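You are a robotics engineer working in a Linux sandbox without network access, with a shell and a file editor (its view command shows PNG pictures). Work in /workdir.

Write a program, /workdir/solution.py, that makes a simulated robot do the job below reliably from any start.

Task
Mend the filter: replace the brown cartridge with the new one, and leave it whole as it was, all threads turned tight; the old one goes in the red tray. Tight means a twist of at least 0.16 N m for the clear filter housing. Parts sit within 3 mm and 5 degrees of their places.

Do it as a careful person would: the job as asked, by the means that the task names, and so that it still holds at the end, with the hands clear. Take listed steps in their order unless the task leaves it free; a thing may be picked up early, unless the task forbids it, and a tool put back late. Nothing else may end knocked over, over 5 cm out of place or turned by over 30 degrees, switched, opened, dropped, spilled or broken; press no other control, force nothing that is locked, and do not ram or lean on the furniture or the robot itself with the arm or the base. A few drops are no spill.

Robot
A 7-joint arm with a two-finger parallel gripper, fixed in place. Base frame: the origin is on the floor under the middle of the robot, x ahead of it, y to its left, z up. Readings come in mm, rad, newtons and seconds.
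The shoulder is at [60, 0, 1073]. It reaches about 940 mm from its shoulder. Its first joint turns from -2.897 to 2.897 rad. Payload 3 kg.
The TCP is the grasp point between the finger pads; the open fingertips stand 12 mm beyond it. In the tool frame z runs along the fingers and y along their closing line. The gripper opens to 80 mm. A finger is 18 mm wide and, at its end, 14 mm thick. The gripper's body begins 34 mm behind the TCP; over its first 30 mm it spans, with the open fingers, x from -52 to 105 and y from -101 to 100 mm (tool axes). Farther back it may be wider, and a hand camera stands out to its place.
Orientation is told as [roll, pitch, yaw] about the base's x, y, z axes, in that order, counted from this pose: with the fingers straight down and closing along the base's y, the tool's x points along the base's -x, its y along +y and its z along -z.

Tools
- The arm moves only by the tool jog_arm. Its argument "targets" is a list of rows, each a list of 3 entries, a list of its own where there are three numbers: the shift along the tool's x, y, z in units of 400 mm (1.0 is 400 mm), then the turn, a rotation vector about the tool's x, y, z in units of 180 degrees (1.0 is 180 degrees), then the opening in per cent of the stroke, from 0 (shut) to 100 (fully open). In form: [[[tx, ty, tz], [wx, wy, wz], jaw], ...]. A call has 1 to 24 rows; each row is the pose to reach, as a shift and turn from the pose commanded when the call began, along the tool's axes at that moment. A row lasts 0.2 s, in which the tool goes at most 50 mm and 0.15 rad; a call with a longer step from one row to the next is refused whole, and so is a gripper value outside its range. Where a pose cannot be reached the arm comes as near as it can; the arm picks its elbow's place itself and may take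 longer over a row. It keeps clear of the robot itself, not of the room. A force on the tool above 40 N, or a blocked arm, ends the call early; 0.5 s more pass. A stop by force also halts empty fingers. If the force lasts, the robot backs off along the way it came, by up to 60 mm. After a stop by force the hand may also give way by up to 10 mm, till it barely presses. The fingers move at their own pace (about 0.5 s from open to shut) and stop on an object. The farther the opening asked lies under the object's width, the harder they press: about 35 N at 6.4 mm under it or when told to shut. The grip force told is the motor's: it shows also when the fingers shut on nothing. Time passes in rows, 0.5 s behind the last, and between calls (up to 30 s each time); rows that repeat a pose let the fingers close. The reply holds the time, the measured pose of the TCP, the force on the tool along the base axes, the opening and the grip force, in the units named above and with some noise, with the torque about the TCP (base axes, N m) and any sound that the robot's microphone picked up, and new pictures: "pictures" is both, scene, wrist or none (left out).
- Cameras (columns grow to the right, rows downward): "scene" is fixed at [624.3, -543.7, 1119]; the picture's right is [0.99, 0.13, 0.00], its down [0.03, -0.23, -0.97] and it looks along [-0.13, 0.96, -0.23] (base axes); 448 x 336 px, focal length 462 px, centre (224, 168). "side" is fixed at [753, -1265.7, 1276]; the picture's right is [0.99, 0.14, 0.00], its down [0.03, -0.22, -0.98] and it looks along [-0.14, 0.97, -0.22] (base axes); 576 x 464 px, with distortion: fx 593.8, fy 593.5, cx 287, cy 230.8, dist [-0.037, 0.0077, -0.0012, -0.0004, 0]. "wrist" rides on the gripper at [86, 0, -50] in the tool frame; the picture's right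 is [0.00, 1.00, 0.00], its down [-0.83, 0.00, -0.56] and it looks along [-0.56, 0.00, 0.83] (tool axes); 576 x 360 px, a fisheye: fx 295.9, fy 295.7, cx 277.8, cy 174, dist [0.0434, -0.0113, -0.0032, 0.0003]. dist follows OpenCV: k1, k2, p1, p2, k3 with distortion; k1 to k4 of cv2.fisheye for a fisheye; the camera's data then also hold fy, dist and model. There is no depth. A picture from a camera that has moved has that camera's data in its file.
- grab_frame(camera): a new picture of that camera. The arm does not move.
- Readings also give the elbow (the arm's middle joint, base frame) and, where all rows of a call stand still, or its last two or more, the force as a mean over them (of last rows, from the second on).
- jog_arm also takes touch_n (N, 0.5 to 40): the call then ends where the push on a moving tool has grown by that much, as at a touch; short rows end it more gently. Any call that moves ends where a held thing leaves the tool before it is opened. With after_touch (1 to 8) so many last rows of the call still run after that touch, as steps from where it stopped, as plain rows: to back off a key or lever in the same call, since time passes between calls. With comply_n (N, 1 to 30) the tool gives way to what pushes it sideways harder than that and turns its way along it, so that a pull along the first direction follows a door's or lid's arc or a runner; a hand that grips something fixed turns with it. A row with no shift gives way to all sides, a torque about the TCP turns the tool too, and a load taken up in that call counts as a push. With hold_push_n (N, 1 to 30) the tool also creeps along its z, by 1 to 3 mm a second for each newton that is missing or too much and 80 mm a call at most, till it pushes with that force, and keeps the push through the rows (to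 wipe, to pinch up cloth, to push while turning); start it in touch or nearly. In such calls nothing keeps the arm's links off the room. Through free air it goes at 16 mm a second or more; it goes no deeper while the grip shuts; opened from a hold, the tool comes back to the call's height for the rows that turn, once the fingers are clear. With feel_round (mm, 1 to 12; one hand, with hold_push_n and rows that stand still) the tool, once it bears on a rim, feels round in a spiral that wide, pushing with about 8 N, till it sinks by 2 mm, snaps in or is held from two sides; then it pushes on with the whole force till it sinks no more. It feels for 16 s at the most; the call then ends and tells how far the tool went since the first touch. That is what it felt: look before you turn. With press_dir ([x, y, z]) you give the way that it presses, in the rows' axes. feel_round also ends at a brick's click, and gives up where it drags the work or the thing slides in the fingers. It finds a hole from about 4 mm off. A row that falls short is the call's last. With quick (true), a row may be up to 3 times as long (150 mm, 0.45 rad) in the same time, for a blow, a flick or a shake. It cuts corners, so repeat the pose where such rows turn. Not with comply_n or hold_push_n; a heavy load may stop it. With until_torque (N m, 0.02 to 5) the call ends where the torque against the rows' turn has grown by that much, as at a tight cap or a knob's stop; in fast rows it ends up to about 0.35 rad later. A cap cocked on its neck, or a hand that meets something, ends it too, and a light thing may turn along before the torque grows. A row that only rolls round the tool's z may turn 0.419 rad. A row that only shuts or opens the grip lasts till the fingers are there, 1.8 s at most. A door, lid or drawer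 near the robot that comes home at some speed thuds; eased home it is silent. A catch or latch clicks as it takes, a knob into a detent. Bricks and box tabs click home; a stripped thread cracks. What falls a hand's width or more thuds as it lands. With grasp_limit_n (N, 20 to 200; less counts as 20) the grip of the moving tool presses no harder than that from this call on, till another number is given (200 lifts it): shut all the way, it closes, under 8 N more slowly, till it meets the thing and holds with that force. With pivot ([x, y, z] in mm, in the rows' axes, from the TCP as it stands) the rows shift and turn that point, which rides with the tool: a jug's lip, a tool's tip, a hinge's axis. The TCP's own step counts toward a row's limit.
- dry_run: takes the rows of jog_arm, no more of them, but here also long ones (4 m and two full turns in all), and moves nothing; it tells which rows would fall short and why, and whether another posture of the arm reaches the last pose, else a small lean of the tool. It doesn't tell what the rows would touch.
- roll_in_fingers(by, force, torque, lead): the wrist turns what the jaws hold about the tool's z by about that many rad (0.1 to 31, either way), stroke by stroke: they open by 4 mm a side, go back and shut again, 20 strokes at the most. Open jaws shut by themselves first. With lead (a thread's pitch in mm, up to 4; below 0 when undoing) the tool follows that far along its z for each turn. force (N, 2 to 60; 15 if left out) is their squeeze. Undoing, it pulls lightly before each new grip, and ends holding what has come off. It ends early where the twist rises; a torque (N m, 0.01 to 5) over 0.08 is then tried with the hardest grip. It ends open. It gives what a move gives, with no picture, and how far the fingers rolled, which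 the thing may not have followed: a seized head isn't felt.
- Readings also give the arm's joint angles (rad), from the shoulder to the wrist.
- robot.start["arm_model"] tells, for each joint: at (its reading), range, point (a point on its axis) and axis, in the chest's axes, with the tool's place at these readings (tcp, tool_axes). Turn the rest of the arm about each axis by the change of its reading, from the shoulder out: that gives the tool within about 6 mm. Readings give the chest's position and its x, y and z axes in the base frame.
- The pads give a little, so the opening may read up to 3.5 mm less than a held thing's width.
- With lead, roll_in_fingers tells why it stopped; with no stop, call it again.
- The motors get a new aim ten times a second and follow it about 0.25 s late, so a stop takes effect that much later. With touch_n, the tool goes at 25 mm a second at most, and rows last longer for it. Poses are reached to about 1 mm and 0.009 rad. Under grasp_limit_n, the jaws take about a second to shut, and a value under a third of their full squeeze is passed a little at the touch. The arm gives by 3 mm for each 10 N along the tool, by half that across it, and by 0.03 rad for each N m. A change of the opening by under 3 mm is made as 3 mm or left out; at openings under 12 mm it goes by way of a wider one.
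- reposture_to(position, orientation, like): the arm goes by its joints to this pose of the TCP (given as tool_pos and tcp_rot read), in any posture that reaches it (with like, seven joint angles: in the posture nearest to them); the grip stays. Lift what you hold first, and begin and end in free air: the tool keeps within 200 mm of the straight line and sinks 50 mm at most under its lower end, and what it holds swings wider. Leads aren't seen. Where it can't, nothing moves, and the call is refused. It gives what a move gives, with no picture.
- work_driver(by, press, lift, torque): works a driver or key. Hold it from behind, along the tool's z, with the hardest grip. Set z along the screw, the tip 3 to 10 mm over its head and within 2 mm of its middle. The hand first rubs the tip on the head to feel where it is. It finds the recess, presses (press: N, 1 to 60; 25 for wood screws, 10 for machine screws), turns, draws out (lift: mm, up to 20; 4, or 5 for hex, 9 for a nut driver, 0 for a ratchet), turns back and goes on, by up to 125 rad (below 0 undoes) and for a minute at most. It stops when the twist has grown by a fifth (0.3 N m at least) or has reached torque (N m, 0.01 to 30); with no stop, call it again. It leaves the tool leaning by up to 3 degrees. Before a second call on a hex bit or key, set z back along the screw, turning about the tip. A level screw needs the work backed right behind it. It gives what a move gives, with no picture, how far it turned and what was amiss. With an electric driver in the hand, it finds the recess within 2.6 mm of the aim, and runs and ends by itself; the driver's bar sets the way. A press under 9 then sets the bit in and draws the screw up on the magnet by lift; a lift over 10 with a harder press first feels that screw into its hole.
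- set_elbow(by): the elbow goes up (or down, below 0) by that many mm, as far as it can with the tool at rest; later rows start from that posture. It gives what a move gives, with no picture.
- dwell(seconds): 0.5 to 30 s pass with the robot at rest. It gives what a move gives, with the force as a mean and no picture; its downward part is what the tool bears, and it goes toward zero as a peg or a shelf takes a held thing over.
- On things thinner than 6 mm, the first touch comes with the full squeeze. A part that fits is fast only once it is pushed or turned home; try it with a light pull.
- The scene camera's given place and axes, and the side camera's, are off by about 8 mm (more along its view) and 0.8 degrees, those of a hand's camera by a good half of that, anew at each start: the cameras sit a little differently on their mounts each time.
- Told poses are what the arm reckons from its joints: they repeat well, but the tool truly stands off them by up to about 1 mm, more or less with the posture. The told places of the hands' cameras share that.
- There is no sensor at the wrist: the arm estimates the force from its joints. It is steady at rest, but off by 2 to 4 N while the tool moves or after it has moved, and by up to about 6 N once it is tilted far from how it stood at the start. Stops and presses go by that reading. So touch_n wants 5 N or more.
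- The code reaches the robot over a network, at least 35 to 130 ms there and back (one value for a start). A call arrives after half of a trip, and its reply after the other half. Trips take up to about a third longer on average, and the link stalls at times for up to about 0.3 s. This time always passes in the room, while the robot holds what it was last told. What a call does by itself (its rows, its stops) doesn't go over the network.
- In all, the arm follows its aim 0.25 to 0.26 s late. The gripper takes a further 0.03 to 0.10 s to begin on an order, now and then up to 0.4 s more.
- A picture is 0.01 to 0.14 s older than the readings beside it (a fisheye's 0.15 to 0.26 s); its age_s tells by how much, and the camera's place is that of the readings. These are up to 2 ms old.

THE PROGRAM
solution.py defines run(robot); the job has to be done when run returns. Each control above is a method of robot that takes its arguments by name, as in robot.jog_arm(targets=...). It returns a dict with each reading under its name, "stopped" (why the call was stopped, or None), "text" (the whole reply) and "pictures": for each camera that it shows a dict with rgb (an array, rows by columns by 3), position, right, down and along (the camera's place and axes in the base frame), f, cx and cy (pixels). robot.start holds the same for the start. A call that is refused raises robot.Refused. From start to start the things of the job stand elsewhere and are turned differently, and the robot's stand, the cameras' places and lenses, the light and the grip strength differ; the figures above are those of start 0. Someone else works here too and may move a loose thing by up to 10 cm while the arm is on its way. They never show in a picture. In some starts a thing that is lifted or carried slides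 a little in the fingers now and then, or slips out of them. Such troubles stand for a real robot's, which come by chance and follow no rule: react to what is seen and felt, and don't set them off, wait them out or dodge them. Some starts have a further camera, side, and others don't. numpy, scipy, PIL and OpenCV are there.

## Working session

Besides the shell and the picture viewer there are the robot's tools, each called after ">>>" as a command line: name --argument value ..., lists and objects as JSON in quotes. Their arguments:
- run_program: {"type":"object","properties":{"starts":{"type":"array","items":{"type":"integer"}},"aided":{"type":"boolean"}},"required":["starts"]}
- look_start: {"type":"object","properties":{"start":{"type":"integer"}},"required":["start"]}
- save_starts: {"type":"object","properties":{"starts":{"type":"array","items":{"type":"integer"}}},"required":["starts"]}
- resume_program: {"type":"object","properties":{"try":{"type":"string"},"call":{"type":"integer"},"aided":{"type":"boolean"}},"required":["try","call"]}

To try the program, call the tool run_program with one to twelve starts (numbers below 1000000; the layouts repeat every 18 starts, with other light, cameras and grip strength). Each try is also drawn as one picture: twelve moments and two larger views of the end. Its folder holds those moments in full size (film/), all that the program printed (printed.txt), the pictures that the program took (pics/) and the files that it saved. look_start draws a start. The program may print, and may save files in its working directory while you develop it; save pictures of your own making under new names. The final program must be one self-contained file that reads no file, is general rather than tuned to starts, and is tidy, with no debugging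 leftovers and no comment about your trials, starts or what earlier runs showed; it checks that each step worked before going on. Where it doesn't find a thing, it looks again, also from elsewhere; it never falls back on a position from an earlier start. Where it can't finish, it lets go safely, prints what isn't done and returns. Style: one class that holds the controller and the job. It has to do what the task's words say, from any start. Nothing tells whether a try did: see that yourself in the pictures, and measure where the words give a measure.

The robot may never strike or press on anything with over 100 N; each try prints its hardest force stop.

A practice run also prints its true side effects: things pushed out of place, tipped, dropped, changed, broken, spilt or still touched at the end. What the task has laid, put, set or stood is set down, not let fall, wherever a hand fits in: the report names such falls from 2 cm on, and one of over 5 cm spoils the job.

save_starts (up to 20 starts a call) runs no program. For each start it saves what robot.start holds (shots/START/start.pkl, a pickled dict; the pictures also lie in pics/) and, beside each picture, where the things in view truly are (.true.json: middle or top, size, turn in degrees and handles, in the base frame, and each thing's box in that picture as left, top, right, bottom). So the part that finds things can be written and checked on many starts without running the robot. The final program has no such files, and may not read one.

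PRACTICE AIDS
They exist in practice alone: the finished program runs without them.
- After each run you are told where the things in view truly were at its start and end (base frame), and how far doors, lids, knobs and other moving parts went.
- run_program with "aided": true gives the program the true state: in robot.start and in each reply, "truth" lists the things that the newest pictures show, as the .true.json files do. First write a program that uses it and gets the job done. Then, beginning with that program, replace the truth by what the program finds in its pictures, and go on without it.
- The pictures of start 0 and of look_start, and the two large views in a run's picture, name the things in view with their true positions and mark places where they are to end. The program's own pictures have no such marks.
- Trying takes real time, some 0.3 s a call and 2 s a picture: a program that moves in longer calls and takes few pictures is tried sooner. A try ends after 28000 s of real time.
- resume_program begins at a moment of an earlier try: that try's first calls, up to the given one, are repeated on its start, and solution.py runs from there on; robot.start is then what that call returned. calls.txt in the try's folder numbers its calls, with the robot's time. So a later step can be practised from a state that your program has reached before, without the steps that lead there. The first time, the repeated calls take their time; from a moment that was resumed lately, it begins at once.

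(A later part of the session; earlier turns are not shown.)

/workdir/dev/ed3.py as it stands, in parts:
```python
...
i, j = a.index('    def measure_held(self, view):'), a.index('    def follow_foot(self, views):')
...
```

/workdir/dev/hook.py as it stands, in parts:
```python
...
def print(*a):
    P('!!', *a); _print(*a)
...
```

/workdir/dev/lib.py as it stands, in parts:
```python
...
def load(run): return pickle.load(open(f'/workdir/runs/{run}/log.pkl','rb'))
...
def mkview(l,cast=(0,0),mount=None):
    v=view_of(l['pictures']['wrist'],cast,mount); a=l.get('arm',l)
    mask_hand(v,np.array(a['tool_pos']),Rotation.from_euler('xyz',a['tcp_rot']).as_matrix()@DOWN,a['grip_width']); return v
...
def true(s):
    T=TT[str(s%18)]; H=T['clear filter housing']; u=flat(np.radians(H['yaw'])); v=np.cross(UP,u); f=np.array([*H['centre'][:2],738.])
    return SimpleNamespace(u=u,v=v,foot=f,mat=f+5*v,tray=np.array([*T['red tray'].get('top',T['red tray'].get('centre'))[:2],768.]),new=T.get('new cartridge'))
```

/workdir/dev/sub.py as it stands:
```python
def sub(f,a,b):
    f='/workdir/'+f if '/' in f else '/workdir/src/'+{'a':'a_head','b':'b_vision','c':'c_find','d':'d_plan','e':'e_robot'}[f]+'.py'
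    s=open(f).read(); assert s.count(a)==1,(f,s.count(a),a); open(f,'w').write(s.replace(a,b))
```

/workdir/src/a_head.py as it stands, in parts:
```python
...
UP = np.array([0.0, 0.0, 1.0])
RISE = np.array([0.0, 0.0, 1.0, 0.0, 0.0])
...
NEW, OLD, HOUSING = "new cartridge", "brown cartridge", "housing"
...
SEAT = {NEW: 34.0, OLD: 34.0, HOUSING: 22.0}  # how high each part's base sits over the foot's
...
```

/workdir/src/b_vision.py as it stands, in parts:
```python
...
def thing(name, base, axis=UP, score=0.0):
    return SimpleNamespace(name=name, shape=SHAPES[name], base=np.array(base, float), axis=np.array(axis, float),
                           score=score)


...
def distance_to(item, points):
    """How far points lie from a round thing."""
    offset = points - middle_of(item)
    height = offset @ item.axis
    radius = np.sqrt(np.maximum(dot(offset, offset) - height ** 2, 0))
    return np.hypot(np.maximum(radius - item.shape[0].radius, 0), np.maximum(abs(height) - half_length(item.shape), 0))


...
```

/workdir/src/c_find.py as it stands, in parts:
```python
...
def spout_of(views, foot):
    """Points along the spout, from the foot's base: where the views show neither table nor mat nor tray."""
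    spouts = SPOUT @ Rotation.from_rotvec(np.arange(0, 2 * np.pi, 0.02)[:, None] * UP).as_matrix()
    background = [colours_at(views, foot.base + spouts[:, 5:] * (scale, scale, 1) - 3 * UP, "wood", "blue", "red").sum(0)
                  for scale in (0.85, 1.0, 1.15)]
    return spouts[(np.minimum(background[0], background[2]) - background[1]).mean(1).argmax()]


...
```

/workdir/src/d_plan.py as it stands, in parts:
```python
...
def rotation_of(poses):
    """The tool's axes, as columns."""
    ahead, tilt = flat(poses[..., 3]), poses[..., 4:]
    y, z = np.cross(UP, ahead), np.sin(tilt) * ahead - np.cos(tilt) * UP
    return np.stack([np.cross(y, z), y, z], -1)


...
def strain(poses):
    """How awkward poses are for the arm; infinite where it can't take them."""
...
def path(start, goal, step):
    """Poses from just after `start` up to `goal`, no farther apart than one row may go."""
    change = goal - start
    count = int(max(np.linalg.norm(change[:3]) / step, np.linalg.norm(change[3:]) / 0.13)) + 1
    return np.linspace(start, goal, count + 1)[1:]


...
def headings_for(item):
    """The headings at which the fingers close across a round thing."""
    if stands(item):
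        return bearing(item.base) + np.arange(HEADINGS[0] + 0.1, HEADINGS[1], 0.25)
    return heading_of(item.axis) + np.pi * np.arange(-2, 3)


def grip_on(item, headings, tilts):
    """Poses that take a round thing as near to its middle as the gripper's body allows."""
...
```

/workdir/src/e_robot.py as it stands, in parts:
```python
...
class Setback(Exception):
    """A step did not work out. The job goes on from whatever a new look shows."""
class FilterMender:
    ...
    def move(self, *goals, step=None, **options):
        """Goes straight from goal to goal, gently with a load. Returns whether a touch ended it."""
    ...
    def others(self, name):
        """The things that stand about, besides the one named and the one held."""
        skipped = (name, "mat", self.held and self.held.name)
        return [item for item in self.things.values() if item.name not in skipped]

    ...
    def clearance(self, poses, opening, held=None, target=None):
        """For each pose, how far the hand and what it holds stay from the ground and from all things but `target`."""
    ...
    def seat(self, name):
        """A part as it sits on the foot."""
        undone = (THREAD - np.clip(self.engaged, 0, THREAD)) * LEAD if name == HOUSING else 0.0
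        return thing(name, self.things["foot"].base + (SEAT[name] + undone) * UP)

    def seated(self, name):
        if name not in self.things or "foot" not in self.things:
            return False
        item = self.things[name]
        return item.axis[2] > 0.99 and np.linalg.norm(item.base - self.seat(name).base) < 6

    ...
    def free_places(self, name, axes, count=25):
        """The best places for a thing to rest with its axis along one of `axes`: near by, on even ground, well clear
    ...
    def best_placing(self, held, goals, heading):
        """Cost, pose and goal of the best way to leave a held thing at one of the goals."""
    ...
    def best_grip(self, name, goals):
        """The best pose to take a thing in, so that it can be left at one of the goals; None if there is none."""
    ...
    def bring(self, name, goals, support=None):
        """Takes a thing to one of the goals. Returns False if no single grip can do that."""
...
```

```bash
cd /workdir && cat src/c_find.py; cat dev/hook.py; cat dev/build.sh; cat dev/lib.py; cat dev/matchk.py; cat dev/sub.py
```

```text
# ---------------------------------------------------------------- searching

def grid(centre, radius, step):
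    """A level square grid of points."""
    steps = np.arange(-radius, radius + 1, step)
    return centre + np.stack(np.broadcast_arrays(steps[None], steps[:, None], 0.0), -1)


def beyond(plate, points):
    """How far points lie outside the rim of a level flat thing; below 0 inside."""
    offset = points - plate.base
    return np.maximum(abs(offset @ plate.axis) - plate.shape.length / 2,
                      abs(offset @ np.cross(UP, plate.axis)) - plate.shape.width / 2)


def colours_at(views, points, *colours, doubt=0.01):
    """How well the points show each of the colours, on average over the views that hold them."""
    total, count = 0.0, doubt
    for view in views:
        pixels = project(view, points)
        seen = sample(view.usable, pixels)
        total = total + seen * np.array([sample(view.colours[colour], pixels) for colour in colours])
        count = count + seen
    return total / count


def locate_mat(views, centre, radius, heights):
    """The place that looks most like the mat: a blue patch of its size with some red on it and bare table around."""
    step, best, stencils = 20, thing("mat", centre), []
    for axis in flat(np.arange(0, np.pi, np.pi / 24)):
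        outside = beyond(thing("mat", np.zeros(3), axis), grid(0.0, 360, step))
        masks = ramp(-outside, -10, 10), ramp(outside, -10, 10) * (outside < 50)
        stencils.append((axis, *(np.float32(mask / mask.sum()) for mask in masks)))
    for height in heights:
        points = grid(np.array([*centre[:2], height]), radius, step)
        blue, red, wood = np.float32(colours_at(views, points, "blue", "red", "wood", doubt=0.3))
        for axis, inside, around in stencils:
            blue_share, red_share = cv2.filter2D(blue, -1, inside), np.minimum(cv2.filter2D(red, -1, inside), 0.15)
            scores = (blue_share + red_share) * cv2.filter2D(wood, -1, around) * (0.25 + 5 * red_share)
            if scores.max() > best.score:
                best = thing("mat", points.reshape(-1, 3)[scores.argmax()], axis, scores.max())
    return best


def cast_of(view, mat):
    """The camera's colour cast, from the colours of the mat and of the table around it."""
    points = grid(mat.base, 340, 12)
    pixels, outside = project(view, points), beyond(mat, points)
    tones, seen = sample(view.tones, pixels)[..., 1:], sample(view.usable, pixels) > 0.99
    inside, around = tones[seen & (outside < -10)], tones[seen & (outside > 10) & (outside < 60)]
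    return (np.median(inside[inside[:, 0] < np.median(inside[:, 0])], 0) + np.median(around, 0)) / 2 - (0.07, 0.04)


def table_edges(views, mat):
    """The sides of the table top around the mat, as rows (outward normal, offset)."""
    points = grid(mat.base - MAT_THICKNESS * UP, 600, 10)
    bare = np.uint8(colours_at(views, points, "wood", "blue").sum(0) > 0.7)
    _, labels = cv2.connectedComponents(cv2.morphologyEx(bare, cv2.MORPH_OPEN, np.ones((4, 4))))
    around_mat = np.unique(labels[beyond(mat, points) < 40])
    return ConvexHull(points[np.isin(labels, around_mat[around_mat > 0])][:, :2]).equations


def spout_of(views, foot):
    """Points along the spout, from the foot's base: where the views show neither table nor mat nor tray."""
    spouts = SPOUT @ Rotation.from_rotvec(np.arange(0, 2 * np.pi, 0.02)[:, None] * UP).as_matrix()
    background = [colours_at(views, foot.base + spouts[:, 5:] * (scale, scale, 1) - 3 * UP, "wood", "blue", "red").sum(0)
                  for scale in (0.85, 1.0, 1.15)]
    return spouts[(np.minimum(background[0], background[2]) - background[1]).mean(1).argmax()]


def search(name, spots, views, blockers=()):
    """The likest pose of a thing that rests on one of the spots, standing or lying."""
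    shape = SHAPES[name]
    if isinstance(shape, Plate):
        gap, colour = shape.width / 12, shape.colour
        ways = [(shape.height + np.sin(shape.lean) * shape.width / 2, axis) for axis in flat(np.arange(36) * np.pi / 18)]
    else:
        gap, colour = 7.0, shape[1].colour if name in (NEW, OLD) else "clear"
        ways = [(half_length(shape), UP)]
        if name in SEAT:
            ways += [(shape[0].radius, axis) for axis in flat(np.arange(14) * np.pi / 14)]
    middles = np.concatenate([spots + height * UP for height, _ in ways])
    axes = np.repeat([axis for _, axis in ways], len(spots), 0)
    likely = colours_at(views, middles, colour)[0] > 0.3
    for blocker in blockers:
        likely &= distance_to(blocker, middles) > 10
    middles, axes = middles[likely], axes[likely]
    bases, scores = middles - half_length(shape) * axes, np.zeros(len(middles))
    for start in range(0, len(bases), 2000):
        rows = slice(start, start + 2000)
        scores[rows] = likeness(shape, bases[rows], axes[rows], views, gap, blockers, 2)
    found = [thing(name, spots[0])]
    while len(found) < 8 and scores.any():
        best = scores.argmax()
        item = thing(name, bases[best], axes[best])
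        found.append(climb(item, freedom_of(item, gap * 0.7), views, gap * np.array([1, 0.8, 0.6, 0.5, 0.43]), blockers))
        scores[(np.linalg.norm(middles - middles[best], axis=1) < 4 * gap) & (abs(axes @ axes[best]) > 0.8)] = 0
    return max(found, key=lambda item: item.score)


def shows_opening(item, face, view):
    """Whether the end face of a round thing, with its middle at `face`, is the open one."""
    ring = ring_about(item.axis, 16)
    if item.name == HOUSING:
        return colours_at([view], face + 9 * ring, "wood", "blue", "red").sum(0).mean() > 0.4
    middle, around = (sample(view.tones[..., 0], project(view, face + radius * ring)) for radius in (4, 15))
    return np.percentile(middle, 25) < np.median(around) - 0.35


# ======== dev logging
import pickle, time, traceback
np.set_printoptions(precision=2, suppress=True, linewidth=200)
LOG = []
LINES = []
def P(*a):
    LINES.append(' '.join(str(x) for x in a))
class Spy:
    def __init__(s, robot):
        s.r = robot; s.start = robot.start; s.Refused = robot.Refused; s.n = 0; s.last = robot.start; s.truth = {}
    def __getattr__(s, k):
        f = getattr(s.r, k)
        def g(**kw):
            r = f(**kw); s.n += 1
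            for t in r.get('truth', []):
                if 'centre' in t: s.truth[t['name']] = t
            if k == 'grab_frame':
                LOG.append(dict(pictures=r['pictures'], truth=r.get('truth', []), n=s.n, arm={q: s.last[q] for q in ('tool_pos', 'tcp_rot', 'grip_width')}, cast=s.m.cast, mount=s.m.mount.copy(), edges=s.m.edges, held=s.m.held and (s.m.held.name, s.m.held.base, s.m.held.axis), things={q: (i.base.copy(), i.axis.copy()) for q, i in s.m.things.items()}))
                P('  #%d pic %d' % (s.n, len(LOG) - 1))
            elif k == 'dry_run':
                P('  #%d dry' % s.n, {q: v for q, v in r.items() if q != 'truth'})
            else:
                s.last = r
                o = {q: v for q, v in kw.items() if q != 'targets'}
                P('  #%d t%.1f n%d' % (s.n, r['clock'], len(kw.get('targets', []))), o or '', r['tool_pos'], r['tcp_rot'], 'F', r['contact_force'], 'Tz', r['ft_torque'][2], 'w', r['grip_width'], 'q7 %.2f' % r['joint angles'][6], (r['stopped'] or '')[:(200 if 'feel_round' in kw else 60)], r.get('heard') or '')
            return r
        return g
def desc(i):
    return '%s %s %s %.2f' % (i.name, middle_of(i), i.axis, i.score) if i else 'None'
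_track = track
def track(item, *a, **k):
    r = _track(item, *a, **k); track.last = r; return r
class Dev(FilterMender):
    def tru(s, name):
        for k, t in s.robot.truth.items():
            if name.split()[0] in k and 'centre' in t: return 'true %s tilt %s yaw %s' % (t['centre'], t.get('tilt'), t.get('yaw'))
        return ''
    def note(s, item, views, least):
        ok = super().note(item, views, least)
        P('   note', ok, 'p%d' % (len(LOG) - 1), desc(s.things.get(item.name) if ok else item), s.tru(item.name)); return ok
    def measure_held(s, view):
        b = s.held; super().measure_held(view)
        P('   held', 'p%d' % (len(LOG) - 1), b.name, b.base, b.axis, '->', s.held.base, s.held.axis, middle_of(in_room(s.held, *s.measured())), s.tru(b.name))
    def feel_top(s, item):
        h = super().feel_top(item); P('   top', h, 'seen', item.base[2] + 161); return h
    def lower(s, goal):
        h = super().lower(goal); P('   lowered %.1f' % h); return h
def _trace(k):
    def g(s, *a, **kw):
        P('>', k, *[round(x, 2) if isinstance(x, float) else x for x in a if isinstance(x, (str, float))], 'cpu %.0f' % time.process_time())
        r = getattr(FilterMender, k)(s, *a, **kw)
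        if k == 'get_bearings': P('   mount', s.mount[:3], np.degrees(s.mount[3:]), 'foot', s.things['foot'].base, s.tru('housing'))
        if k == 'tell_ends': P('   ends', desc(s.things[a[0]]), s.tru(a[0]))
        return r
    setattr(Dev, k, g)
for _k in ('get_bearings', 'stand_up', 'take_housing_off', 'bin_old', 'fit_part', 'screw_housing_on', 'review', 'approach', 'carry', 'tell_ends', 'free_hand', 'locate'):
    _trace(_k)
_print = print
def print(*a):
    P('!!', *a); _print(*a)
def run(robot):
    spy = Spy(robot); m = Dev(spy); spy.m = m
    try:
        m.mend()
    except Exception:
        P(traceback.format_exc()); _print(traceback.format_exc()[-700:])
    open('trace.txt', 'w').write('\n'.join(LINES) + '\n')
    pickle.dump(LOG, open('log.pkl', 'wb'))
    _print('END t=%.0f calls=%d pics=%d cpu=%.0f' % (spy.last['clock'], spy.n, len(LOG), time.process_time()))
#!/bin/sh
cd /workdir
cat src/a_head.py src/b_vision.py src/c_find.py src/d_plan.py src/e_robot.py > solution.py
[ "$1" = final ] || cat dev/hook.py >> solution.py
python3 -c "import ast;ast.parse(open('/workdir/solution.py').read())"
import pickle,glob,os,sys,time
import numpy as np, cv2
for f in ('a_head','b_vision','c_find'): exec(compile(open(f'/workdir/src/{f}.py').read(),f,'exec'))
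DOWN=np.diag([-1.,1.,-1.])
np.set_printoptions(precision=2,suppress=True,linewidth=200)
def load(run): return pickle.load(open(f'/workdir/runs/{run}/log.pkl','rb'))
def tr(L,name):
    for l in L[::-1]:
        for t in l.get('truth',[]):
            if name in t['name'] and 'centre' in t: return t
def mkview(l,cast=(0,0),mount=None):
    v=view_of(l['pictures']['wrist'],cast,mount); a=l.get('arm',l)
    mask_hand(v,np.array(a['tool_pos']),Rotation.from_euler('xyz',a['tcp_rot']).as_matrix()@DOWN,a['grip_width']); return v
def draw(v,items,k=2,box=None,g=0.7,mask=True):
    im=(255*(np.clip(v.rgb,0,255)/255)**g)[:,:,::-1].astype(np.uint8).copy()
    if mask: im[v.usable<0.5]=im[v.usable<0.5]//2+np.array([60,0,60],np.uint8)
    im=cv2.resize(im,None,fx=k,fy=k,interpolation=cv2.INTER_CUBIC)
    for it in items:
        others=[o for o in items if o is not it and not isinstance(o.shape,Plate)]
        for c,P,N,D in outline(it.shape,it.base[None],it.axis[None],v.eye,10):
            ok=(D[0]>0)&in_sight(v,P[0],others)
            for q in project(v,P[0][ok]):
                cv2.circle(im,tuple(int(x) for x in np.round(((q+.5)*k-.5)*8)),8,(0,255,0),-1,cv2.LINE_AA,3)
    if box: im=im[int(box[1]*k):int(box[3]*k),int(box[0]*k):int(box[2]*k)]
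    return im
import json
TT=json.load(open('/workdir/dev/truth.json'))
def true(s):
    T=TT[str(s%18)]; H=T['clear filter housing']; u=flat(np.radians(H['yaw'])); v=np.cross(UP,u); f=np.array([*H['centre'][:2],738.])
    return SimpleNamespace(u=u,v=v,foot=f,mat=f+5*v,tray=np.array([*T['red tray'].get('top',T['red tray'].get('centre'))[:2],768.]),new=T.get('new cartridge'))
from lib import *
import glob
for d in sorted(glob.glob('/workdir/runs/%s_start*' % sys.argv[1])):
    L = load(d.split('/')[-1]); l = L[7]
    tr = {}
    for q in L:
        for t in q['truth']: tr.setdefault(t['name'], t)
    m = [t for k, t in tr.items() if 'mat' in k and 'centre' in t][0]
    b, a = l['things']['mat']; e = b - m['centre']; u = flat(np.radians(m['yaw'])); 
    E = l['edges']; c = np.array(m['centre'])
    ext = []
    for dirn in (u, -u, np.cross(UP, u), -np.cross(UP, u)):
        s = np.arange(0, 900, 5.)[:, None] * dirn + c
        ext.append(int(5 * ((-(s[:, :2] @ E[:, :2].T + E[:, 2]).max(-1)) > 0).sum()))
    print(d.split('/')[-1], 'err along %.1f across %.1f z %.1f ang %.1f' % (e @ u, e @ np.cross(UP, u), e[2] - 4, np.degrees((heading_of(a) - np.radians(m['yaw']) + np.pi / 2) % np.pi - np.pi / 2)), m['size'], ext, np.round(l['cast'], 2))
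def sub(f,a,b):
    f='/workdir/'+f if '/' in f else '/workdir/src/'+{'a':'a_head','b':'b_vision','c':'c_find','d':'d_plan','e':'e_robot'}[f]+'.py'
    s=open(f).read(); assert s.count(a)==1,(f,s.count(a),a); open(f,'w').write(s.replace(a,b))
```

```bash
cd /workdir && grep -v "^  #" runs/024_start17/trace.txt | cut -c1-200 | head -80; cd dev; python3 matchk.py 024; python3 - <<'E'
from lib import *
for s in range(18):
    t=true(s); print(s, t.foot[:2], 'u', t.u[:2], 'new', t.new and t.new.get('centre'), t.new and t.new.get('tilt'), 'dist', t.new and round(np.hypot(t.new['centre'][0]-60,t.new['centre'][1])), 'rel', t.new and np.round([(np.array(t.new['centre'])-t.foot)@t.u,(np.array(t.new['centre'])-t.foot)@t.v]))
E
```

```text
> get_bearings cpu 0
> locate leaflet cpu 3
   note True p2 leaflet [830.7  780.45 850.65] [ 0.88 -0.47  0.  ] 0.95 
   top 899.2 seen 909.6768083123342
> locate leaflet cpu 5
   note True p5 leaflet [829.25 773.99 862.67] [ 0.88 -0.47  0.  ] 1.00 true [825.0, 773.0, 863.0] tilt 0 yaw -28.0
> locate tray cpu 6
   note True p5 tray [755.47 366.41 768.15] [0.7  0.71 0.  ] 1.00 true [757.0, 368.0, 753.0] tilt 0 yaw -45.0
> locate new cartridge cpu 6
   note True p5 new cartridge [546.54 690.17 789.87] [0. 0. 1.] 0.83 true [547.0, 690.0, 789.0] tilt 0 yaw -65.0
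   mount [-5.43  4.47 -5.  ] [ 0.19  0.3  -0.02] foot [610.93 505.58 738.2 ] true [612.0, 506.0, 830.0] tilt 0 yaw -45.0
> tell_ends new cartridge cpu 9
   note True p6 new cartridge [547.05 690.22 789.7 ] [0. 0. 1.] 0.86 true [547.0, 690.0, 789.0] tilt 0 yaw -65.0
   ends new cartridge [547.05 690.22 789.7 ] [0. 0. 1.] 0.86 true [547.0, 690.0, 789.0] tilt 0 yaw -65.0
> take_housing_off cpu 9
> approach housing -0.26 0.0 cpu 9
   note True p7 housing [611.03 505.98 829.57] [0. 0. 1.] 0.83 true [612.0, 506.0, 830.0] tilt 0 yaw -45.0
   note True p8 housing [611.3  505.74 829.34] [0. 0. 1.] 0.89 true [612.0, 506.0, 830.0] tilt 0 yaw -45.0
> carry cpu 10
   held p9 housing [ -0.05   0.05 126.25] [ 0.  0. -1.] -> [ -0.05   0.05 126.25] [ 0.  0. -1.] [477.5  594.91 833.65] true [477.0, 595.0, 833.0] tilt 0 yaw 21.0
   lowered 0.7
   note True p10 housing [477.   594.94 807.83] [0. 0. 1.] 0.70 true [477.0, 595.0, 807.0] tilt 0 yaw 21.0
> bin_old cpu 10
> approach brown cartridge 0.99 0.15 cpu 10
   note True p11 brown cartridge [609.75 505.62 823.66] [0. 0. 1.] 1.00 true [611.0, 506.0, 823.0] tilt 0 yaw -44.0
   note True p12 brown cartridge [609.74 505.84 823.4 ] [0. 0. 1.] 1.00 true [611.0, 506.0, 823.0] tilt 0 yaw -44.0
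> carry tray cpu 10
   held p13 brown cartridge [12.66  0.24 81.93] [-0.15  0.   -0.99] -> [12.66  0.24 81.93] [-0.15  0.   -0.99] [755.35 366.29 845.6 ] true [755.0, 366.0, 846.0] tilt 0 yaw -45.0
   note True p13 tray [755.31 366.56 768.15] [0.69 0.73 0.  ] 1.00 true [756.0, 368.0, 753.0] tilt 0 yaw -45.0
   lowered -0.3
   note True p14 brown cartridge [755.37 367.65 793.57] [0. 0. 1.] 0.91 true [756.0, 367.0, 793.0] tilt 0 yaw -45.0
> fit_part new cartridge cpu 11
> stand_up new cartridge cpu 11
!! Setback: the new cartridge lies where the hand can't take it.
> review cpu 11
   note True p17 foot [609.7  505.31 765.18] [0. 0. 1.] 0.80 true [623.0, 500.0, 771.0] tilt 0 yaw -44.0
   note True p17 tray [755.63 366.13 768.2 ] [0.71 0.71 0.  ] 0.96 true [756.0, 368.0, 753.0] tilt 0 yaw -45.0
   note True p17 housing [476.13 594.7  807.83] [0. 0. 1.] 0.80 true [477.0, 595.0, 807.0] tilt 0 yaw 21.0
   note True p17 new cartridge [546.43 690.39 789.46] [0. 0. 1.] 0.84 true [547.0, 690.0, 789.0] tilt 0 yaw -65.0
   note True p17 brown cartridge [756.16 366.26 793.46] [0. 0. 1.] 0.74 true [756.0, 367.0, 793.0] tilt 0 yaw -45.0
> fit_part new cartridge cpu 12
> stand_up new cartridge cpu 12
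!! Setback: the new cartridge lies where the hand can't take it.
> review cpu 12
   note True p20 foot [609.84 505.37 765.22] [0. 0. 1.] 0.80 true [623.0, 500.0, 771.0] tilt 0 yaw -44.0
   note True p20 tray [755.32 366.5  768.25] [0.7  0.71 0.  ] 0.96 true [756.0, 368.0, 753.0] tilt 0 yaw -45.0
   note True p20 housing [476.17 594.73 807.82] [0. 0. 1.] 0.78 true [477.0, 595.0, 807.0] tilt 0 yaw 21.0
   note True p20 new cartridge [546.31 690.22 789.59] [0. 0. 1.] 0.85 true [547.0, 690.0, 789.0] tilt 0 yaw -65.0
   note True p20 brown cartridge [756.33 366.45 793.56] [0. 0. 1.] 0.74 true [756.0, 367.0, 793.0] tilt 0 yaw -45.0
> fit_part new cartridge cpu 13
> stand_up new cartridge cpu 13
!! Setback: the new cartridge lies where the hand can't take it.
> review cpu 13
   note True p23 foot [609.62 505.44 765.19] [0. 0. 1.] 0.81 true [623.0, 500.0, 771.0] tilt 0 yaw -44.0
   note True p23 tray [755.19 366.38 768.38] [0.7  0.71 0.  ] 0.96 true [756.0, 368.0, 753.0] tilt 0 yaw -45.0
   note True p23 housing [476.02 594.8  807.85] [0. 0. 1.] 0.82 true [477.0, 595.0, 807.0] tilt 0 yaw 21.0
   note True p23 new cartridge [546.28 690.85 789.36] [0. 0. 1.] 0.83 true [547.0, 690.0, 789.0] tilt 0 yaw -65.0
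   note True p23 brown cartridge [756.02 366.43 793.63] [0. 0. 1.] 0.74 true [756.0, 367.0, 793.0] tilt 0 yaw -45.0
> fit_part new cartridge cpu 13
> stand_up new cartridge cpu 13
!! Setback: the new cartridge lies where the hand can't take it.
> review cpu 14
   note True p26 foot [609.8  505.24 765.16] [0. 0. 1.] 0.82 true [623.0, 500.0, 771.0] tilt 0 yaw -44.0
   note True p26 tray [755.48 366.06 768.48] [0.7  0.71 0.  ] 0.96 true [756.0, 368.0, 753.0] tilt 0 yaw -45.0
   note True p26 housing [476.11 594.59 807.75] [0. 0. 1.] 0.81 true [477.0, 595.0, 807.0] tilt 0 yaw 21.0
   note True p26 new cartridge [546.43 690.56 789.25] [0. 0. 1.] 0.84 true [547.0, 690.0, 789.0] tilt 0 yaw -65.0
   note True p26 brown cartridge [755.64 366.33 793.68] [0. 0. 1.] 0.74 true [756.0, 367.0, 793.0] tilt 0 yaw -45.0
> fit_part new cartridge cpu 14
> stand_up new cartridge cpu 14
!! Setback: the new cartridge lies where the hand can't take it.
> review cpu 15
   note True p29 foot [609.9  505.35 765.19] [0. 0. 1.] 0.81 true [623.0, 500.0, 771.0] tilt 0 yaw -44.0
   note True p29 tray [755.4  366.58 768.33] [0.7  0.71 0.  ] 0.96 true [756.0, 368.0, 753.0] tilt 0 yaw -45.0
   note True p29 housing [476.25 594.65 807.75] [0. 0. 1.] 0.79 true [477.0, 595.0, 807.0] tilt 0 yaw 21.0
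   note True p29 new cartridge [546.57 690.54 788.99] [0. 0. 1.] 0.82 true [547.0, 690.0, 789.0] tilt 0 yaw -65.0
   note True p29 brown cartridge [756.21 366.34 793.69] [0. 0. 1.] 0.73 true [756.0, 367.0, 793.0] tilt 0 yaw -45.0
> fit_part new cartridge cpu 15
> stand_up new cartridge cpu 15
!! Setback: the new cartridge lies where the hand can't take it.
> review cpu 15
024_start100 err along -0.8 across 0.3 z 0.5 ang -0.1 [560.0, 170.0, 8.0] [455, 460, 500, 215] [0.03 0.01]
024_start101 err along 2.2 across 2.0 z -0.4 ang -0.4 [560.0, 170.0, 8.0] [460, 475, 510, 210] [0.01 0.  ]
024_start102 err along 3.8 across -5.7 z 23.3 ang 0.4 [560.0, 170.0, 8.0] [435, 445, 450, 215] [0.06 0.02]
024_start103 err along -11.0 across 0.7 z 0.6 ang -0.0 [560.0, 170.0, 8.0] [470, 485, 480, 220] [0.11 0.02]
024_start104 err along 0.2 across -2.0 z 0.6 ang -0.4 [560.0, 170.0, 8.0] [455, 490, 520, 225] [0.07 0.  ]
024_start105 err along -10.9 across 0.6 z 0.4 ang -0.0 [560.0, 170.0, 8.0] [475, 465, 475, 210] [0.07 0.03]
024_start106 err along -12.1 across 0.3 z 0.5 ang 0.0 [560.0, 170.0, 8.0] [455, 475, 520, 215] [0.08 0.02]
024_start107 err along 2.6 across 0.8 z 0.9 ang -0.2 [560.0, 170.0, 8.0] [470, 475, 515, 210] [0.04 0.  ]
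024_start108 err along 2.9 across -3.4 z -0.3 ang -1.0 [560.0, 170.0, 8.0] [490, 460, 500, 205] [0.02 0.01]
024_start109 err along -0.4 across 1.9 z 0.4 ang -0.2 [560.0, 170.0, 8.0] [460, 470, 520, 210] [-0.    0.03]
024_start17 err along -10.2 across 0.2 z 0.2 ang -0.2 [560.0, 170.0, 8.0] [475, 475, 510, 220] [ 0.16 -0.01]
024_start8 err along -0.0 across -0.2 z 0.1 ang -0.9 [560.0, 170.0, 8.0] [455, 450, 500, 210] [-0.16  0.04]
0 [541. 364.] u [ 0.71 -0.71] new [469.0, 448.0, 789.0] 0 dist 607 rel [-110.    8.]
1 [682. 435.] u [ 0.71 -0.71] new [586.0, 578.0, 789.0] 0 dist 782 rel [-169.   33.]
2 [576. 470.] u [ 0.71 -0.71] new [470.0, 681.0, 789.0] 0 dist 795 rel [-224.   74.]
3 [612. 435.] u [ 0.71 -0.71] new [504.0, 514.0, 789.0] 0 dist 679 rel [-132.  -21.]
4 [470. 435.] u [ 0.71 -0.71] new [383.0, 599.0, 789.0] 0 dist 681 rel [-177.   54.]
5 [541. 435.] u [ 0.71 -0.71] new [381.0, 586.0, 789.0] 0 dist 668 rel [-220.   -6.]
6 [470. 506.] u [ 0.71 -0.71] new [240.0, 521.0, 750.0] 90 dist 551 rel [-173. -152.]
7 [470. 435.] u [ 0.71 -0.71] new [284.0, 556.0, 789.0] 0 dist 599 rel [-217.  -46.]
8 [612. 506.] u [ 0.71 -0.71] new [514.0, 674.0, 789.0] 0 dist 813 rel [-188.   49.]
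9 [506. 470.] u [ 0.71 -0.71] new [514.0, 671.0, 750.0] 90 dist 810 rel [-136.  148.]
10 [470. 506.] u [ 0.71 -0.71] new [289.0, 578.0, 789.0] 0 dist 622 rel [-179.  -77.]
11 [506. 541.] u [ 0.71 -0.71] new [421.0, 614.0, 789.0] 0 dist 712 rel [-112.   -8.]
12 [576. 541.] u [ 0.71 -0.71] new [386.0, 653.0, 789.0] 0 dist 730 rel [-214.  -55.]
13 [647. 470.] u [ 0.71 -0.71] new [359.0, 557.0, 750.0] 90 dist 632 rel [-265. -142.]
14 [690. -75.] u [ 0. -1.] new [548.0, 141.0, 750.0] 90 dist 508 rel [-216. -142.]
15 [541. 364.] u [ 0.71 -0.71] new [503.0, 474.0, 789.0] 0 dist 649 rel [-105.   51.]
16 [506. 400.] u [ 0.71 -0.71] new [366.0, 436.0, 789.0] 0 dist 533 rel [-124.  -74.]
17 [612. 506.] u [ 0.71 -0.71] new [547.0, 690.0, 789.0] 0 dist 845 rel [-176.   84.]
```

```bash
cd /workdir/dev && ls; cat appr.py | head -60; cat show.py
```

```text
appr.py
base.py
build.sh
c.png
cam.py
e1.py
e10.py
e11.py
e12.py
e13.py
e2.py
e3.py
e4.py
e5.py
e6.py
e7.py
e8.py
e9.py
ed1.py
ed2.py
ed3.py
exp1.py
held.pkl
heldset.py
hook.py
ih1.txt
inhand.py
lib.py
m.png
m1.png
m_scene0.png
m_scene1.png
m_wrist0.png
m_wrist1.png
mat2.py
matchk.py
mont.py
moves.py
show.py
stats.py
sub.py
t1.py
t2.py
t3.pkl
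t3.py
t4.pkl
t4.py
t5.py
t6.pkl
t6.py
t7.py
t8.py
t9.py
truth.json
z1.py
from lib import *
import re
R_={}
for d in sorted(glob.glob('/workdir/runs/0[1-9][0-9]_start*')):
    run=d.split('/')[-1]
    if int(run[:3])<19 or not os.path.exists(d+'/log.pkl') or run[:3]=='021' or run in('023_start16',): continue
    L=load(run); T=[x for x in open(d+'/trace.txt') if not x.startswith('  #')]
    for i,x in enumerate(T):
        m=re.match(r'> approach (housing|new cartridge|brown cartridge) (\S+) (\S+)',x)
        if not m or 'note True' not in T[i+1] or 'note True' not in T[i+2]: continue
        n=m.group(1); k=int(re.search(r' p(\d+)',T[i+1]).group(1)); l1,l2=L[k],L[k+1]
        t=[t for t in l2['truth'] if n.split()[0] in t['name'] and 'centre' in t][0]
        it=thing(n,*l1['things'][n])
        if not stands(it) or abs(middle_of(it)[2]-t['centre'][2])>3: continue
        bl=[thing(q,*p) for q,p in l1['things'].items() if q not in(n,'mat','tray','leaflet')]
        v1,v2=[mkview(l,l['cast'],l['mount']) for l in (l1,l2)]
        Rr=Rotation.from_euler('xyz',l2['arm']['tcp_rot']).as_matrix()@DOWN
        es=[(middle_of(it)-t['centre'])@Rr]
        for vs,h in (([v1],.02),([v2],.02),([v1,v2],.02),([v1,v2],1.0)):
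            a=track(it,freedom_of(it,2.5),vs,bl); (a,),_=fit([a],[freedom_of(a,2.0,h)],vs,bl); es.append((middle_of(a)-t['centre'])@Rr)
        R_.setdefault(n,[]).append(es)
for n,e in R_.items():
    e=np.array(e); print(n,len(e))
    for j,nm in enumerate(('prior','v1','v2','both','both+z')): print('  ',nm,'mean',e[:,j].mean(0),'sd',e[:,j].std(0),'max',abs(e[:,j]).max(0))
from lib import *
run=sys.argv[1]; L=load(run); ims=[]
for k in sys.argv[2:]:
    l=L[int(k)]; v=mkview(l,l['cast'],l['mount'])
    items=[thing(n,*p) for n,p in l['things'].items() if n not in('mat','leaflet') and not(l['held'] and l['held'][0]==n)]
    if l['held']:
        a=l['arm']; R=Rotation.from_euler('xyz',a['tcp_rot']).as_matrix()@DOWN
        items.append(thing(l['held'][0],a['tool_pos']+R@l['held'][1],R@l['held'][2]))
    im=draw(v,items,1.5,mask=False); cv2.putText(im,'p'+k,(5,25),0,0.8,(0,255,255),2); ims.append(im)
while len(ims)%2: ims.append(0*ims[0])
cv2.imwrite('/workdir/dev/m.png',np.vstack([np.hstack(ims[i:i+2]) for i in range(0,len(ims),2)]))
```

```bash
cd /workdir/dev && cat > plan.py <<'E'
from lib import *
for f in ('d_plan','e_robot'): exec(compile(open(f'/workdir/src/{f}.py').read(),f,'exec'))
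class R: start={'tool_pos':[417,0,1118],'tcp_rot':[0,0,0],'joint angles':[0]*7,'grip_width':80}
def mender(run,k):
    L=load(run); l=L[k]; m=FilterMender(R())
    m.things={n:thing(n,*p) for n,p in l['things'].items()}; m.edges=l['edges']; m.calibrated=True
    vs=[mkview(q,l['cast'],l['mount']) for q in L[:6]]
    m.spout=spout_of(vs,m.things['foot'])
    return m
E
python3 - <<'E'
from plan import *
m=mender('024_start17',14)
print({n:i.base for n,i in m.things.items()})
def show(m):
    item=m.things[NEW]
    tilts=np.array([0,0.15,0.3,0.45,0.6,0.7,0.8,0.9,1.0])
    grips=grip_on(item,headings_for(item)[:,None],np.append(tilts,-tilts[1:])).reshape(-1,5)
    st=np.maximum(strain(grips),strain(grips+80*RISE)); ok=np.isfinite(st)
    g=m.clearance(grips[ok],64,target=NEW)
    for a,b,c in zip(grips[ok],st[ok],g): print(a,round(b,2),round(c,1))
    print(m.best_grip(NEW,[m.seat(NEW)]))
show(m)
del m.things[HOUSING]; print('without'); show(m)
E
```

```text
{'mat': array([607.94, 516.41, 738.2 ]), 'foot': array([610.77, 505.31, 738.2 ]), 'brown cartridge': array([755.31, 366.56, 742.15]), 'housing': array([477.  , 594.94, 738.33]), 'leaflet': array([829.25, 773.99, 862.67]), 'tray': array([755.31, 366.56, 768.15]), 'new cartridge': array([547.05, 690.22, 738.2 ])}
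[547.05 690.22 821.2   -0.04   0.8 ] 2.25 0.0
[547.05 690.22 821.2   -0.04   0.9 ] 2.2 0.0
[547.05 690.22 816.82  -0.04   1.  ] 2.28 0.0
[547.05 690.22 821.2    0.21   0.45] 1.99 0.0
[547.05 690.22 821.2    0.21   0.6 ] 1.33 0.0
[547.05 690.22 821.2    0.21   0.7 ] 1.0 0.0
[547.05 690.22 821.2    0.21   0.8 ] 0.84 0.0
[547.05 690.22 821.2    0.21   0.9 ] 0.94 0.0
[547.05 690.22 816.82   0.21   1.  ] 1.04 0.0
[547.05 690.22 821.2    0.46   0.45] 1.26 0.0
[547.05 690.22 821.2    0.46   0.6 ] 0.63 0.0
[547.05 690.22 821.2    0.46   0.7 ] 0.73 0.0
[547.05 690.22 821.2    0.46   0.8 ] 0.83 0.0
[547.05 690.22 821.2    0.46   0.9 ] 0.93 0.0
[547.05 690.22 816.82   0.46   1.  ] 1.03 0.0
[547.05 690.22 821.2    0.71   0.45] 0.82 0.0
[547.05 690.22 821.2    0.71   0.6 ] 0.61 0.0
[547.05 690.22 821.2    0.71   0.7 ] 0.71 0.0
[547.05 690.22 821.2    0.71   0.8 ] 0.81 0.0
[547.05 690.22 821.2    0.71   0.9 ] 0.91 0.0
[547.05 690.22 816.82   0.71   1.  ] 1.01 0.0
[547.05 690.22 821.2    0.96   0.45] 0.67 0.0
[547.05 690.22 821.2    0.96   0.6 ] 0.6 0.0
[547.05 690.22 821.2    0.96   0.7 ] 0.7 0.0
[547.05 690.22 821.2    0.96   0.8 ] 0.8 0.0
[547.05 690.22 821.2    0.96   0.9 ] 0.9 0.0
[547.05 690.22 816.82   0.96   1.  ] 1.0 0.0
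[547.05 690.22 821.2    1.21   0.45] 0.82 0.0
[547.05 690.22 821.2    1.21   0.6 ] 0.61 0.0
[547.05 690.22 821.2    1.21   0.7 ] 0.71 0.0
[547.05 690.22 821.2    1.21   0.8 ] 0.81 0.0
[547.05 690.22 821.2    1.21   0.9 ] 0.91 0.0
[547.05 690.22 816.82   1.21   1.  ] 1.01 0.0
[547.05 690.22 821.2    1.46   0.45] 1.26 0.0
[547.05 690.22 821.2    1.46   0.6 ] 0.63 0.0
[547.05 690.22 821.2    1.46   0.7 ] 0.73 0.0
[547.05 690.22 821.2    1.46   0.8 ] 0.83 0.0
[547.05 690.22 821.2    1.46   0.9 ] 0.93 0.0
[547.05 690.22 816.82   1.46   1.  ] 1.03 0.0
[547.05 690.22 821.2    1.71   0.45] 1.99 0.0
[547.05 690.22 821.2    1.71   0.6 ] 1.33 0.0
[547.05 690.22 821.2    1.71   0.7 ] 1.0 0.0
[547.05 690.22 821.2    1.71   0.8 ] 0.84 0.0
[547.05 690.22 821.2    1.71   0.9 ] 0.94 0.0
[547.05 690.22 816.82   1.71   1.  ] 1.04 0.0
[547.05 690.22 821.2    1.96   0.8 ] 2.25 0.0
[547.05 690.22 821.2    1.96   0.9 ] 2.2 0.0
[547.05 690.22 816.82   1.96   1.  ] 2.28 0.0
[547.05 690.22 821.2    3.21  -0.6 ] 2.04 0.0
[547.05 690.22 821.2    3.21  -0.7 ] 1.78 0.0
[547.05 690.22 821.2    3.21  -0.8 ] 1.6 0.0
[547.05 690.22 821.2    3.21  -0.9 ] 1.5 0.0
[547.05 690.22 816.82   3.21  -1.  ] 1.53 0.0
[547.05 690.22 821.2    3.46  -0.45] 1.73 0.0
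[547.05 690.22 821.2    3.46  -0.6 ] 0.99 0.0
[547.05 690.22 821.2    3.46  -0.7 ] 0.82 0.0
[547.05 690.22 821.2    3.46  -0.8 ] 0.92 0.0
[547.05 690.22 821.2    3.46  -0.9 ] 1.02 0.0
[547.05 690.22 816.82   3.46  -1.  ] 1.12 0.0
[547.05 690.22 821.2    3.71  -0.45] 1.15 0.0
[547.05 690.22 821.2    3.71  -0.6 ] 0.74 0.0
[547.05 690.22 821.2    3.71  -0.7 ] 0.84 0.0
[547.05 690.22 821.2    3.71  -0.8 ] 0.94 0.0
[547.05 690.22 821.2    3.71  -0.9 ] 1.04 0.0
[547.05 690.22 816.82   3.71  -1.  ] 1.14 0.0
[547.05 690.22 821.2    3.96  -0.45] 0.87 0.0
[547.05 690.22 821.2    3.96  -0.6 ] 0.75 0.0
[547.05 690.22 821.2    3.96  -0.7 ] 0.85 0.0
[547.05 690.22 821.2    3.96  -0.8 ] 0.95 0.0
[547.05 690.22 821.2    3.96  -0.9 ] 1.05 0.0
[547.05 690.22 816.82   3.96  -1.  ] 1.15 0.0
[547.05 690.22 821.2    4.21  -0.45] 0.86 0.0
[547.05 690.22 821.2    4.21  -0.6 ] 0.76 0.0
[547.05 690.22 821.2    4.21  -0.7 ] 0.86 0.0
[547.05 690.22 821.2    4.21  -0.8 ] 0.96 0.0
[547.05 690.22 821.2    4.21  -0.9 ] 1.06 0.0
[547.05 690.22 816.82   4.21  -1.  ] 1.16 0.0
None
without
[547.05 690.22 821.2   -0.04   0.8 ] 2.25 62.7
[547.05 690.22 821.2   -0.04   0.9 ] 2.2 43.8
[547.05 690.22 816.82  -0.04   1.  ] 2.28 17.3
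[547.05 690.22 821.2    0.21   0.45] 1.99 95.0
[547.05 690.22 821.2    0.21   0.6 ] 1.33 89.4
[547.05 690.22 821.2    0.21   0.7 ] 1.0 82.7
[547.05 690.22 821.2    0.21   0.8 ] 0.84 62.7
[547.05 690.22 821.2    0.21   0.9 ] 0.94 43.8
[547.05 690.22 816.82   0.21   1.  ] 1.04 17.3
[547.05 690.22 821.2    0.46   0.45] 1.26 76.8
[547.05 690.22 821.2    0.46   0.6 ] 0.63 66.9
[547.05 690.22 821.2    0.46   0.7 ] 0.73 60.6
[547.05 690.22 821.2    0.46   0.8 ] 0.83 55.0
[547.05 690.22 821.2    0.46   0.9 ] 0.93 43.8
[547.05 690.22 816.82   0.46   1.  ] 1.03 17.3
[547.05 690.22 821.2    0.71   0.45] 0.82 54.6
[547.05 690.22 821.2    0.71   0.6 ] 0.61 40.5
[547.05 690.22 821.2    0.71   0.7 ] 0.71 32.3
[547.05 690.22 821.2    0.71   0.8 ] 0.81 26.4
[547.05 690.22 821.2    0.71   0.9 ] 0.91 22.0
[547.05 690.22 816.82   0.71   1.  ] 1.01 17.3
[547.05 690.22 821.2    0.96   0.45] 0.67 46.9
[547.05 690.22 821.2    0.96   0.6 ] 0.6 30.9
[547.05 690.22 821.2    0.96   0.7 ] 0.7 21.4
[547.05 690.22 821.2    0.96   0.8 ] 0.8 10.9
[547.05 690.22 821.2    0.96   0.9 ] 0.9 2.1
[547.05 690.22 816.82   0.96   1.  ] 1.0 0.0
[547.05 690.22 821.2    1.21   0.45] 0.82 42.2
[547.05 690.22 821.2    1.21   0.6 ] 0.61 30.8
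[547.05 690.22 821.2    1.21   0.7 ] 0.71 20.5
[547.05 690.22 821.2    1.21   0.8 ] 0.81 10.5
[547.05 690.22 821.2    1.21   0.9 ] 0.91 3.3
[547.05 690.22 816.82   1.21   1.  ] 1.01 0.0
[547.05 690.22 821.2    1.46   0.45] 1.26 25.7
[547.05 690.22 821.2    1.46   0.6 ] 0.63 20.8
[547.05 690.22 821.2    1.46   0.7 ] 0.73 18.1
[547.05 690.22 821.2    1.46   0.8 ] 0.83 18.4
[547.05 690.22 821.2    1.46   0.9 ] 0.93 14.9
[547.05 690.22 816.82   1.46   1.  ] 1.03 5.5
[547.05 690.22 821.2    1.71   0.45] 1.99 41.7
[547.05 690.22 821.2    1.71   0.6 ] 1.33 32.3
[547.05 690.22 821.2    1.71   0.7 ] 1.0 26.9
[547.05 690.22 821.2    1.71   0.8 ] 0.84 28.4
[547.05 690.22 821.2    1.71   0.9 ] 0.94 24.5
[547.05 690.22 816.82   1.71   1.  ] 1.04 14.2
[547.05 690.22 821.2    1.96   0.8 ] 2.25 32.6
[547.05 690.22 821.2    1.96   0.9 ] 2.2 26.6
[547.05 690.22 816.82   1.96   1.  ] 2.28 16.9
[547.05 690.22 821.2    3.21  -0.6 ] 2.04 96.2
[547.05 690.22 821.2    3.21  -0.7 ] 1.78 97.0
[547.05 690.22 821.2    3.21  -0.8 ] 1.6 93.8
[547.05 690.22 821.2    3.21  -0.9 ] 1.5 90.1
[547.05 690.22 816.82   3.21  -1.  ] 1.53 84.2
[547.05 690.22 821.2    3.46  -0.45] 1.73 86.5
[547.05 690.22 821.2    3.46  -0.6 ] 0.99 80.9
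[547.05 690.22 821.2    3.46  -0.7 ] 0.82 76.2
[547.05 690.22 821.2    3.46  -0.8 ] 0.92 71.5
[547.05 690.22 821.2    3.46  -0.9 ] 1.02 66.8
[547.05 690.22 816.82   3.46  -1.  ] 1.12 59.8
[547.05 690.22 821.2    3.71  -0.45] 1.15 76.3
[547.05 690.22 821.2    3.71  -0.6 ] 0.74 67.9
[547.05 690.22 821.2    3.71  -0.7 ] 0.84 62.4
[547.05 690.22 821.2    3.71  -0.8 ] 0.94 57.0
[547.05 690.22 821.2    3.71  -0.9 ] 1.04 51.7
[547.05 690.22 816.82   3.71  -1.  ] 1.14 43.2
[547.05 690.22 821.2    3.96  -0.45] 0.87 71.9
[547.05 690.22 821.2    3.96  -0.6 ] 0.75 62.9
[547.05 690.22 821.2    3.96  -0.7 ] 0.85 57.0
[547.05 690.22 821.2    3.96  -0.8 ] 0.95 51.2
[547.05 690.22 821.2    3.96  -0.9 ] 1.05 45.8
[547.05 690.22 816.82   3.96  -1.  ] 1.15 37.0
[547.05 690.22 821.2    4.21  -0.45] 0.86 64.3
[547.05 690.22 821.2    4.21  -0.6 ] 0.76 61.2
[547.05 690.22 821.2    4.21  -0.7 ] 0.86 58.5
[547.05 690.22 821.2    4.21  -0.8 ] 0.96 53.2
[547.05 690.22 821.2    4.21  -0.9 ] 1.06 48.6
[547.05 690.22 816.82   4.21  -1.  ] 1.16 41.2
[547.05 690.22 821.2    0.96   0.45]
```

```bash
cd /workdir/dev && python3 - <<'E'
from sub import sub
sub('d','''def placings(held, goal, headings):''','''def grips_on(item):
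    """All the ways to take a round thing."""
    tilts = np.array([0, 0.15, 0.3, 0.45, 0.6, 0.7, 0.8])
    return grip_on(item, headings_for(item)[:, None], np.append(tilts, -tilts[1:])).reshape(-1, 5)


def lane_to(item):
    """Points along the hand in the grip on a thing that comes easiest to the arm."""
    grip = min(grips_on(item), key=lambda grip: strain(grip) + strain(grip + 80 * RISE))
    return grip[:3] - np.linspace(0, 240, 9)[:, None] * rotation_of(grip)[:, 2]


def placings(held, goal, headings):''')
sub('e','''        tilts = np.array([0, 0.15, 0.3, 0.45, 0.6, 0.7, 0.8])
        grips = grip_on(item, headings_for(item)[:, None], np.append(tilts, -tilts[1:])).reshape(-1, 5)
''','''        grips = grips_on(item)
''')
sub('e','''        of the other things and of the table's edge. Each carries its drawback as `score`."""
        item, obstacles, places = self.things[name], self.obstacles(name), []
''','''        of the other things, of the hand's way to them and of the table's edge. Each carries its drawback as `score`."""
        item, places = self.things[name], []
        obstacles = np.vstack([self.obstacles(name), *(lane_to(part) for part in self.others(name) if part.name in SEAT)])
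''')
sub('e','''        if not self.bring(name, sorted(places, key=lambda place: place.score)[:25]):
            raise Setback(f"the {name} lies where the hand can't take it")
''','''        if not (self.bring(name, sorted(places, key=lambda place: place.score)[:25]) or self.make_room(name)):
            raise Setback(f"the {name} lies where the hand can't take it")

    def make_room(self, name):
        """Moves a loose part out of the hand's way to the one named. Returns False if there is none to move."""
        lane = lane_to(self.things[name])
        return any(self.bring(part.name, self.free_places(part.name, [part.axis])) for part in self.others(name)
                   if part.name in SEAT and not self.seated(part.name) and distance_to(part, lane).min() < 90)
''')
E
python3 - <<'E'
from plan import *
for s in range(18):
    run='023_start%d'%s if s<17 and os.path.exists('/workdir/runs/023_start%d'%s) else None
    if run is None:
        c=[d.split('/')[-1] for d in sorted(glob.glob('/workdir/runs/0[12]*_start*')) if int(d.split('start')[1])%18==s and os.path.exists(d+'/log.pkl')]
        run=c[-1]
    L=load(run)
    ks=[k for k,l in enumerate(L) if NEW in l['things'] and 'tray' in l['things'] and abs(l['things'][NEW][1][2])>0.97 and k>6 and HOUSING in l['things'] and l['things'][HOUSING][0][2]>755 and not l['held']]
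    if not ks: print(run,'none'); continue
    m=mender(run,ks[0]); t=time.time()
    P=m.free_places(HOUSING,[UP]); dt=time.time()-t
    m.held=thing(HOUSING,[0,0,126],-UP)
    c,pose,goal=m.best_placing(m.held,P,1.0); m.held=None
    m.things[HOUSING]=goal; T=true(s)
    m.things[OLD]=thing(OLD,m.things['tray'].base-26*UP)
    g=m.best_grip(NEW,[m.seat(NEW)])
    print(run,'park',np.round([(goal.base-T.foot)@T.u,(goal.base-T.foot)@T.v]),'score %.2f cost %.2f'%(goal.score,c),'tilt',pose[4].round(2),'grip',g, g is not None and m.clearance(g[None],64,target=NEW), '%.2fs'%dt)
E
```

```text
024_start108 park [-237.  -17.] score 2.33 cost 2.33 tilt 0.0 grip [468.71 446.09 820.73   2.08   0.  ] [33.49] 0.13s
024_start109 park [-331.  -30.] score 3.18 cost 3.19 tilt 0.0 grip [587.23 578.8  821.28   0.83   0.15] [34.9] 0.12s
023_start2 park [-146.    7.] score 2.70 cost 2.70 tilt 0.0 grip [471.16 681.24 820.88   2.78  -0.8 ] [4.82] 0.12s
023_start3 park [-238.   23.] score 2.68 cost 2.68 tilt 0.0 grip [503.47 513.64 821.6    1.86   0.  ] [31.38] 0.12s
021_start4 park [-91. 133.] score 2.03 cost 2.07 tilt 0.0 grip [381.48 598.21 821.88   0.33   0.  ] [29.68] 0.12s
023_start5 park [-128. -124.] score 3.27 cost 3.28 tilt 0.0 grip [380.34 586.25 820.06   4.07   0.  ] [49.23] 0.13s
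019_start6 park [-128. -125.] score 3.35 cost 3.36 tilt 0.0 grip [317.56 638.26 821.3    3.94   0.  ] [30.19] 0.12s
023_start7 park [-158.   44.] score 2.66 cost 2.67 tilt 0.0 grip [285.21 557.65 821.11   0.19   0.  ] [25.36] 0.12s
023_start8 park [-155. -123.] score 3.18 cost 3.19 tilt 0.0 grip [514.67 674.46 820.93   0.98   0.3 ] [26.57] 0.12s
023_start9 park [-167. -124.] score 3.00 cost 3.01 tilt 0.0 grip [403.81 630.22 821.2    1.07   0.  ] [30.38] 0.13s
023_start10 park [-219.   41.] score 2.05 cost 2.07 tilt 0.0 grip [288.48 576.79 821.24   1.19   0.  ] [42.15] 0.12s
023_start11 park [-240.  -14.] score 2.35 cost 2.37 tilt 0.0 grip [421.78 614.93 821.86   2.04   0.  ] [36.22] 0.12s
023_start12 park [-146.    4.] score 3.69 cost 4.11 tilt 0.0 grip [387.79 652.8  821.79  -0.14   0.45] [27.72] 0.13s
024_start103 park [-140. -122.] score 3.04 cost 3.05 tilt 0.0 grip [461.68 638.3  821.6    4.01   0.  ] [38.46] 0.13s
023_start14 park [-130. -124.] score 3.14 cost 3.19 tilt 0.0 grip [668.17 155.88 821.75   3.25   0.  ] [32.] 0.13s
023_start15 park [-238.  -12.] score 1.72 cost 1.73 tilt 0.0 grip [504.54 474.5  821.24   2.07   0.  ] [28.94] 0.12s
023_start16 park [-193.   56.] score 1.50 cost 1.50 tilt 0.0 grip [369.67 439.04 813.02   0.96   0.  ] [46.93] 0.13s
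024_start17 park [-231.  -32.] score 2.60 cost 2.60 tilt 0.0 grip [547.05 690.22 821.2    3.71  -0.45] [3.28] 0.13s
```

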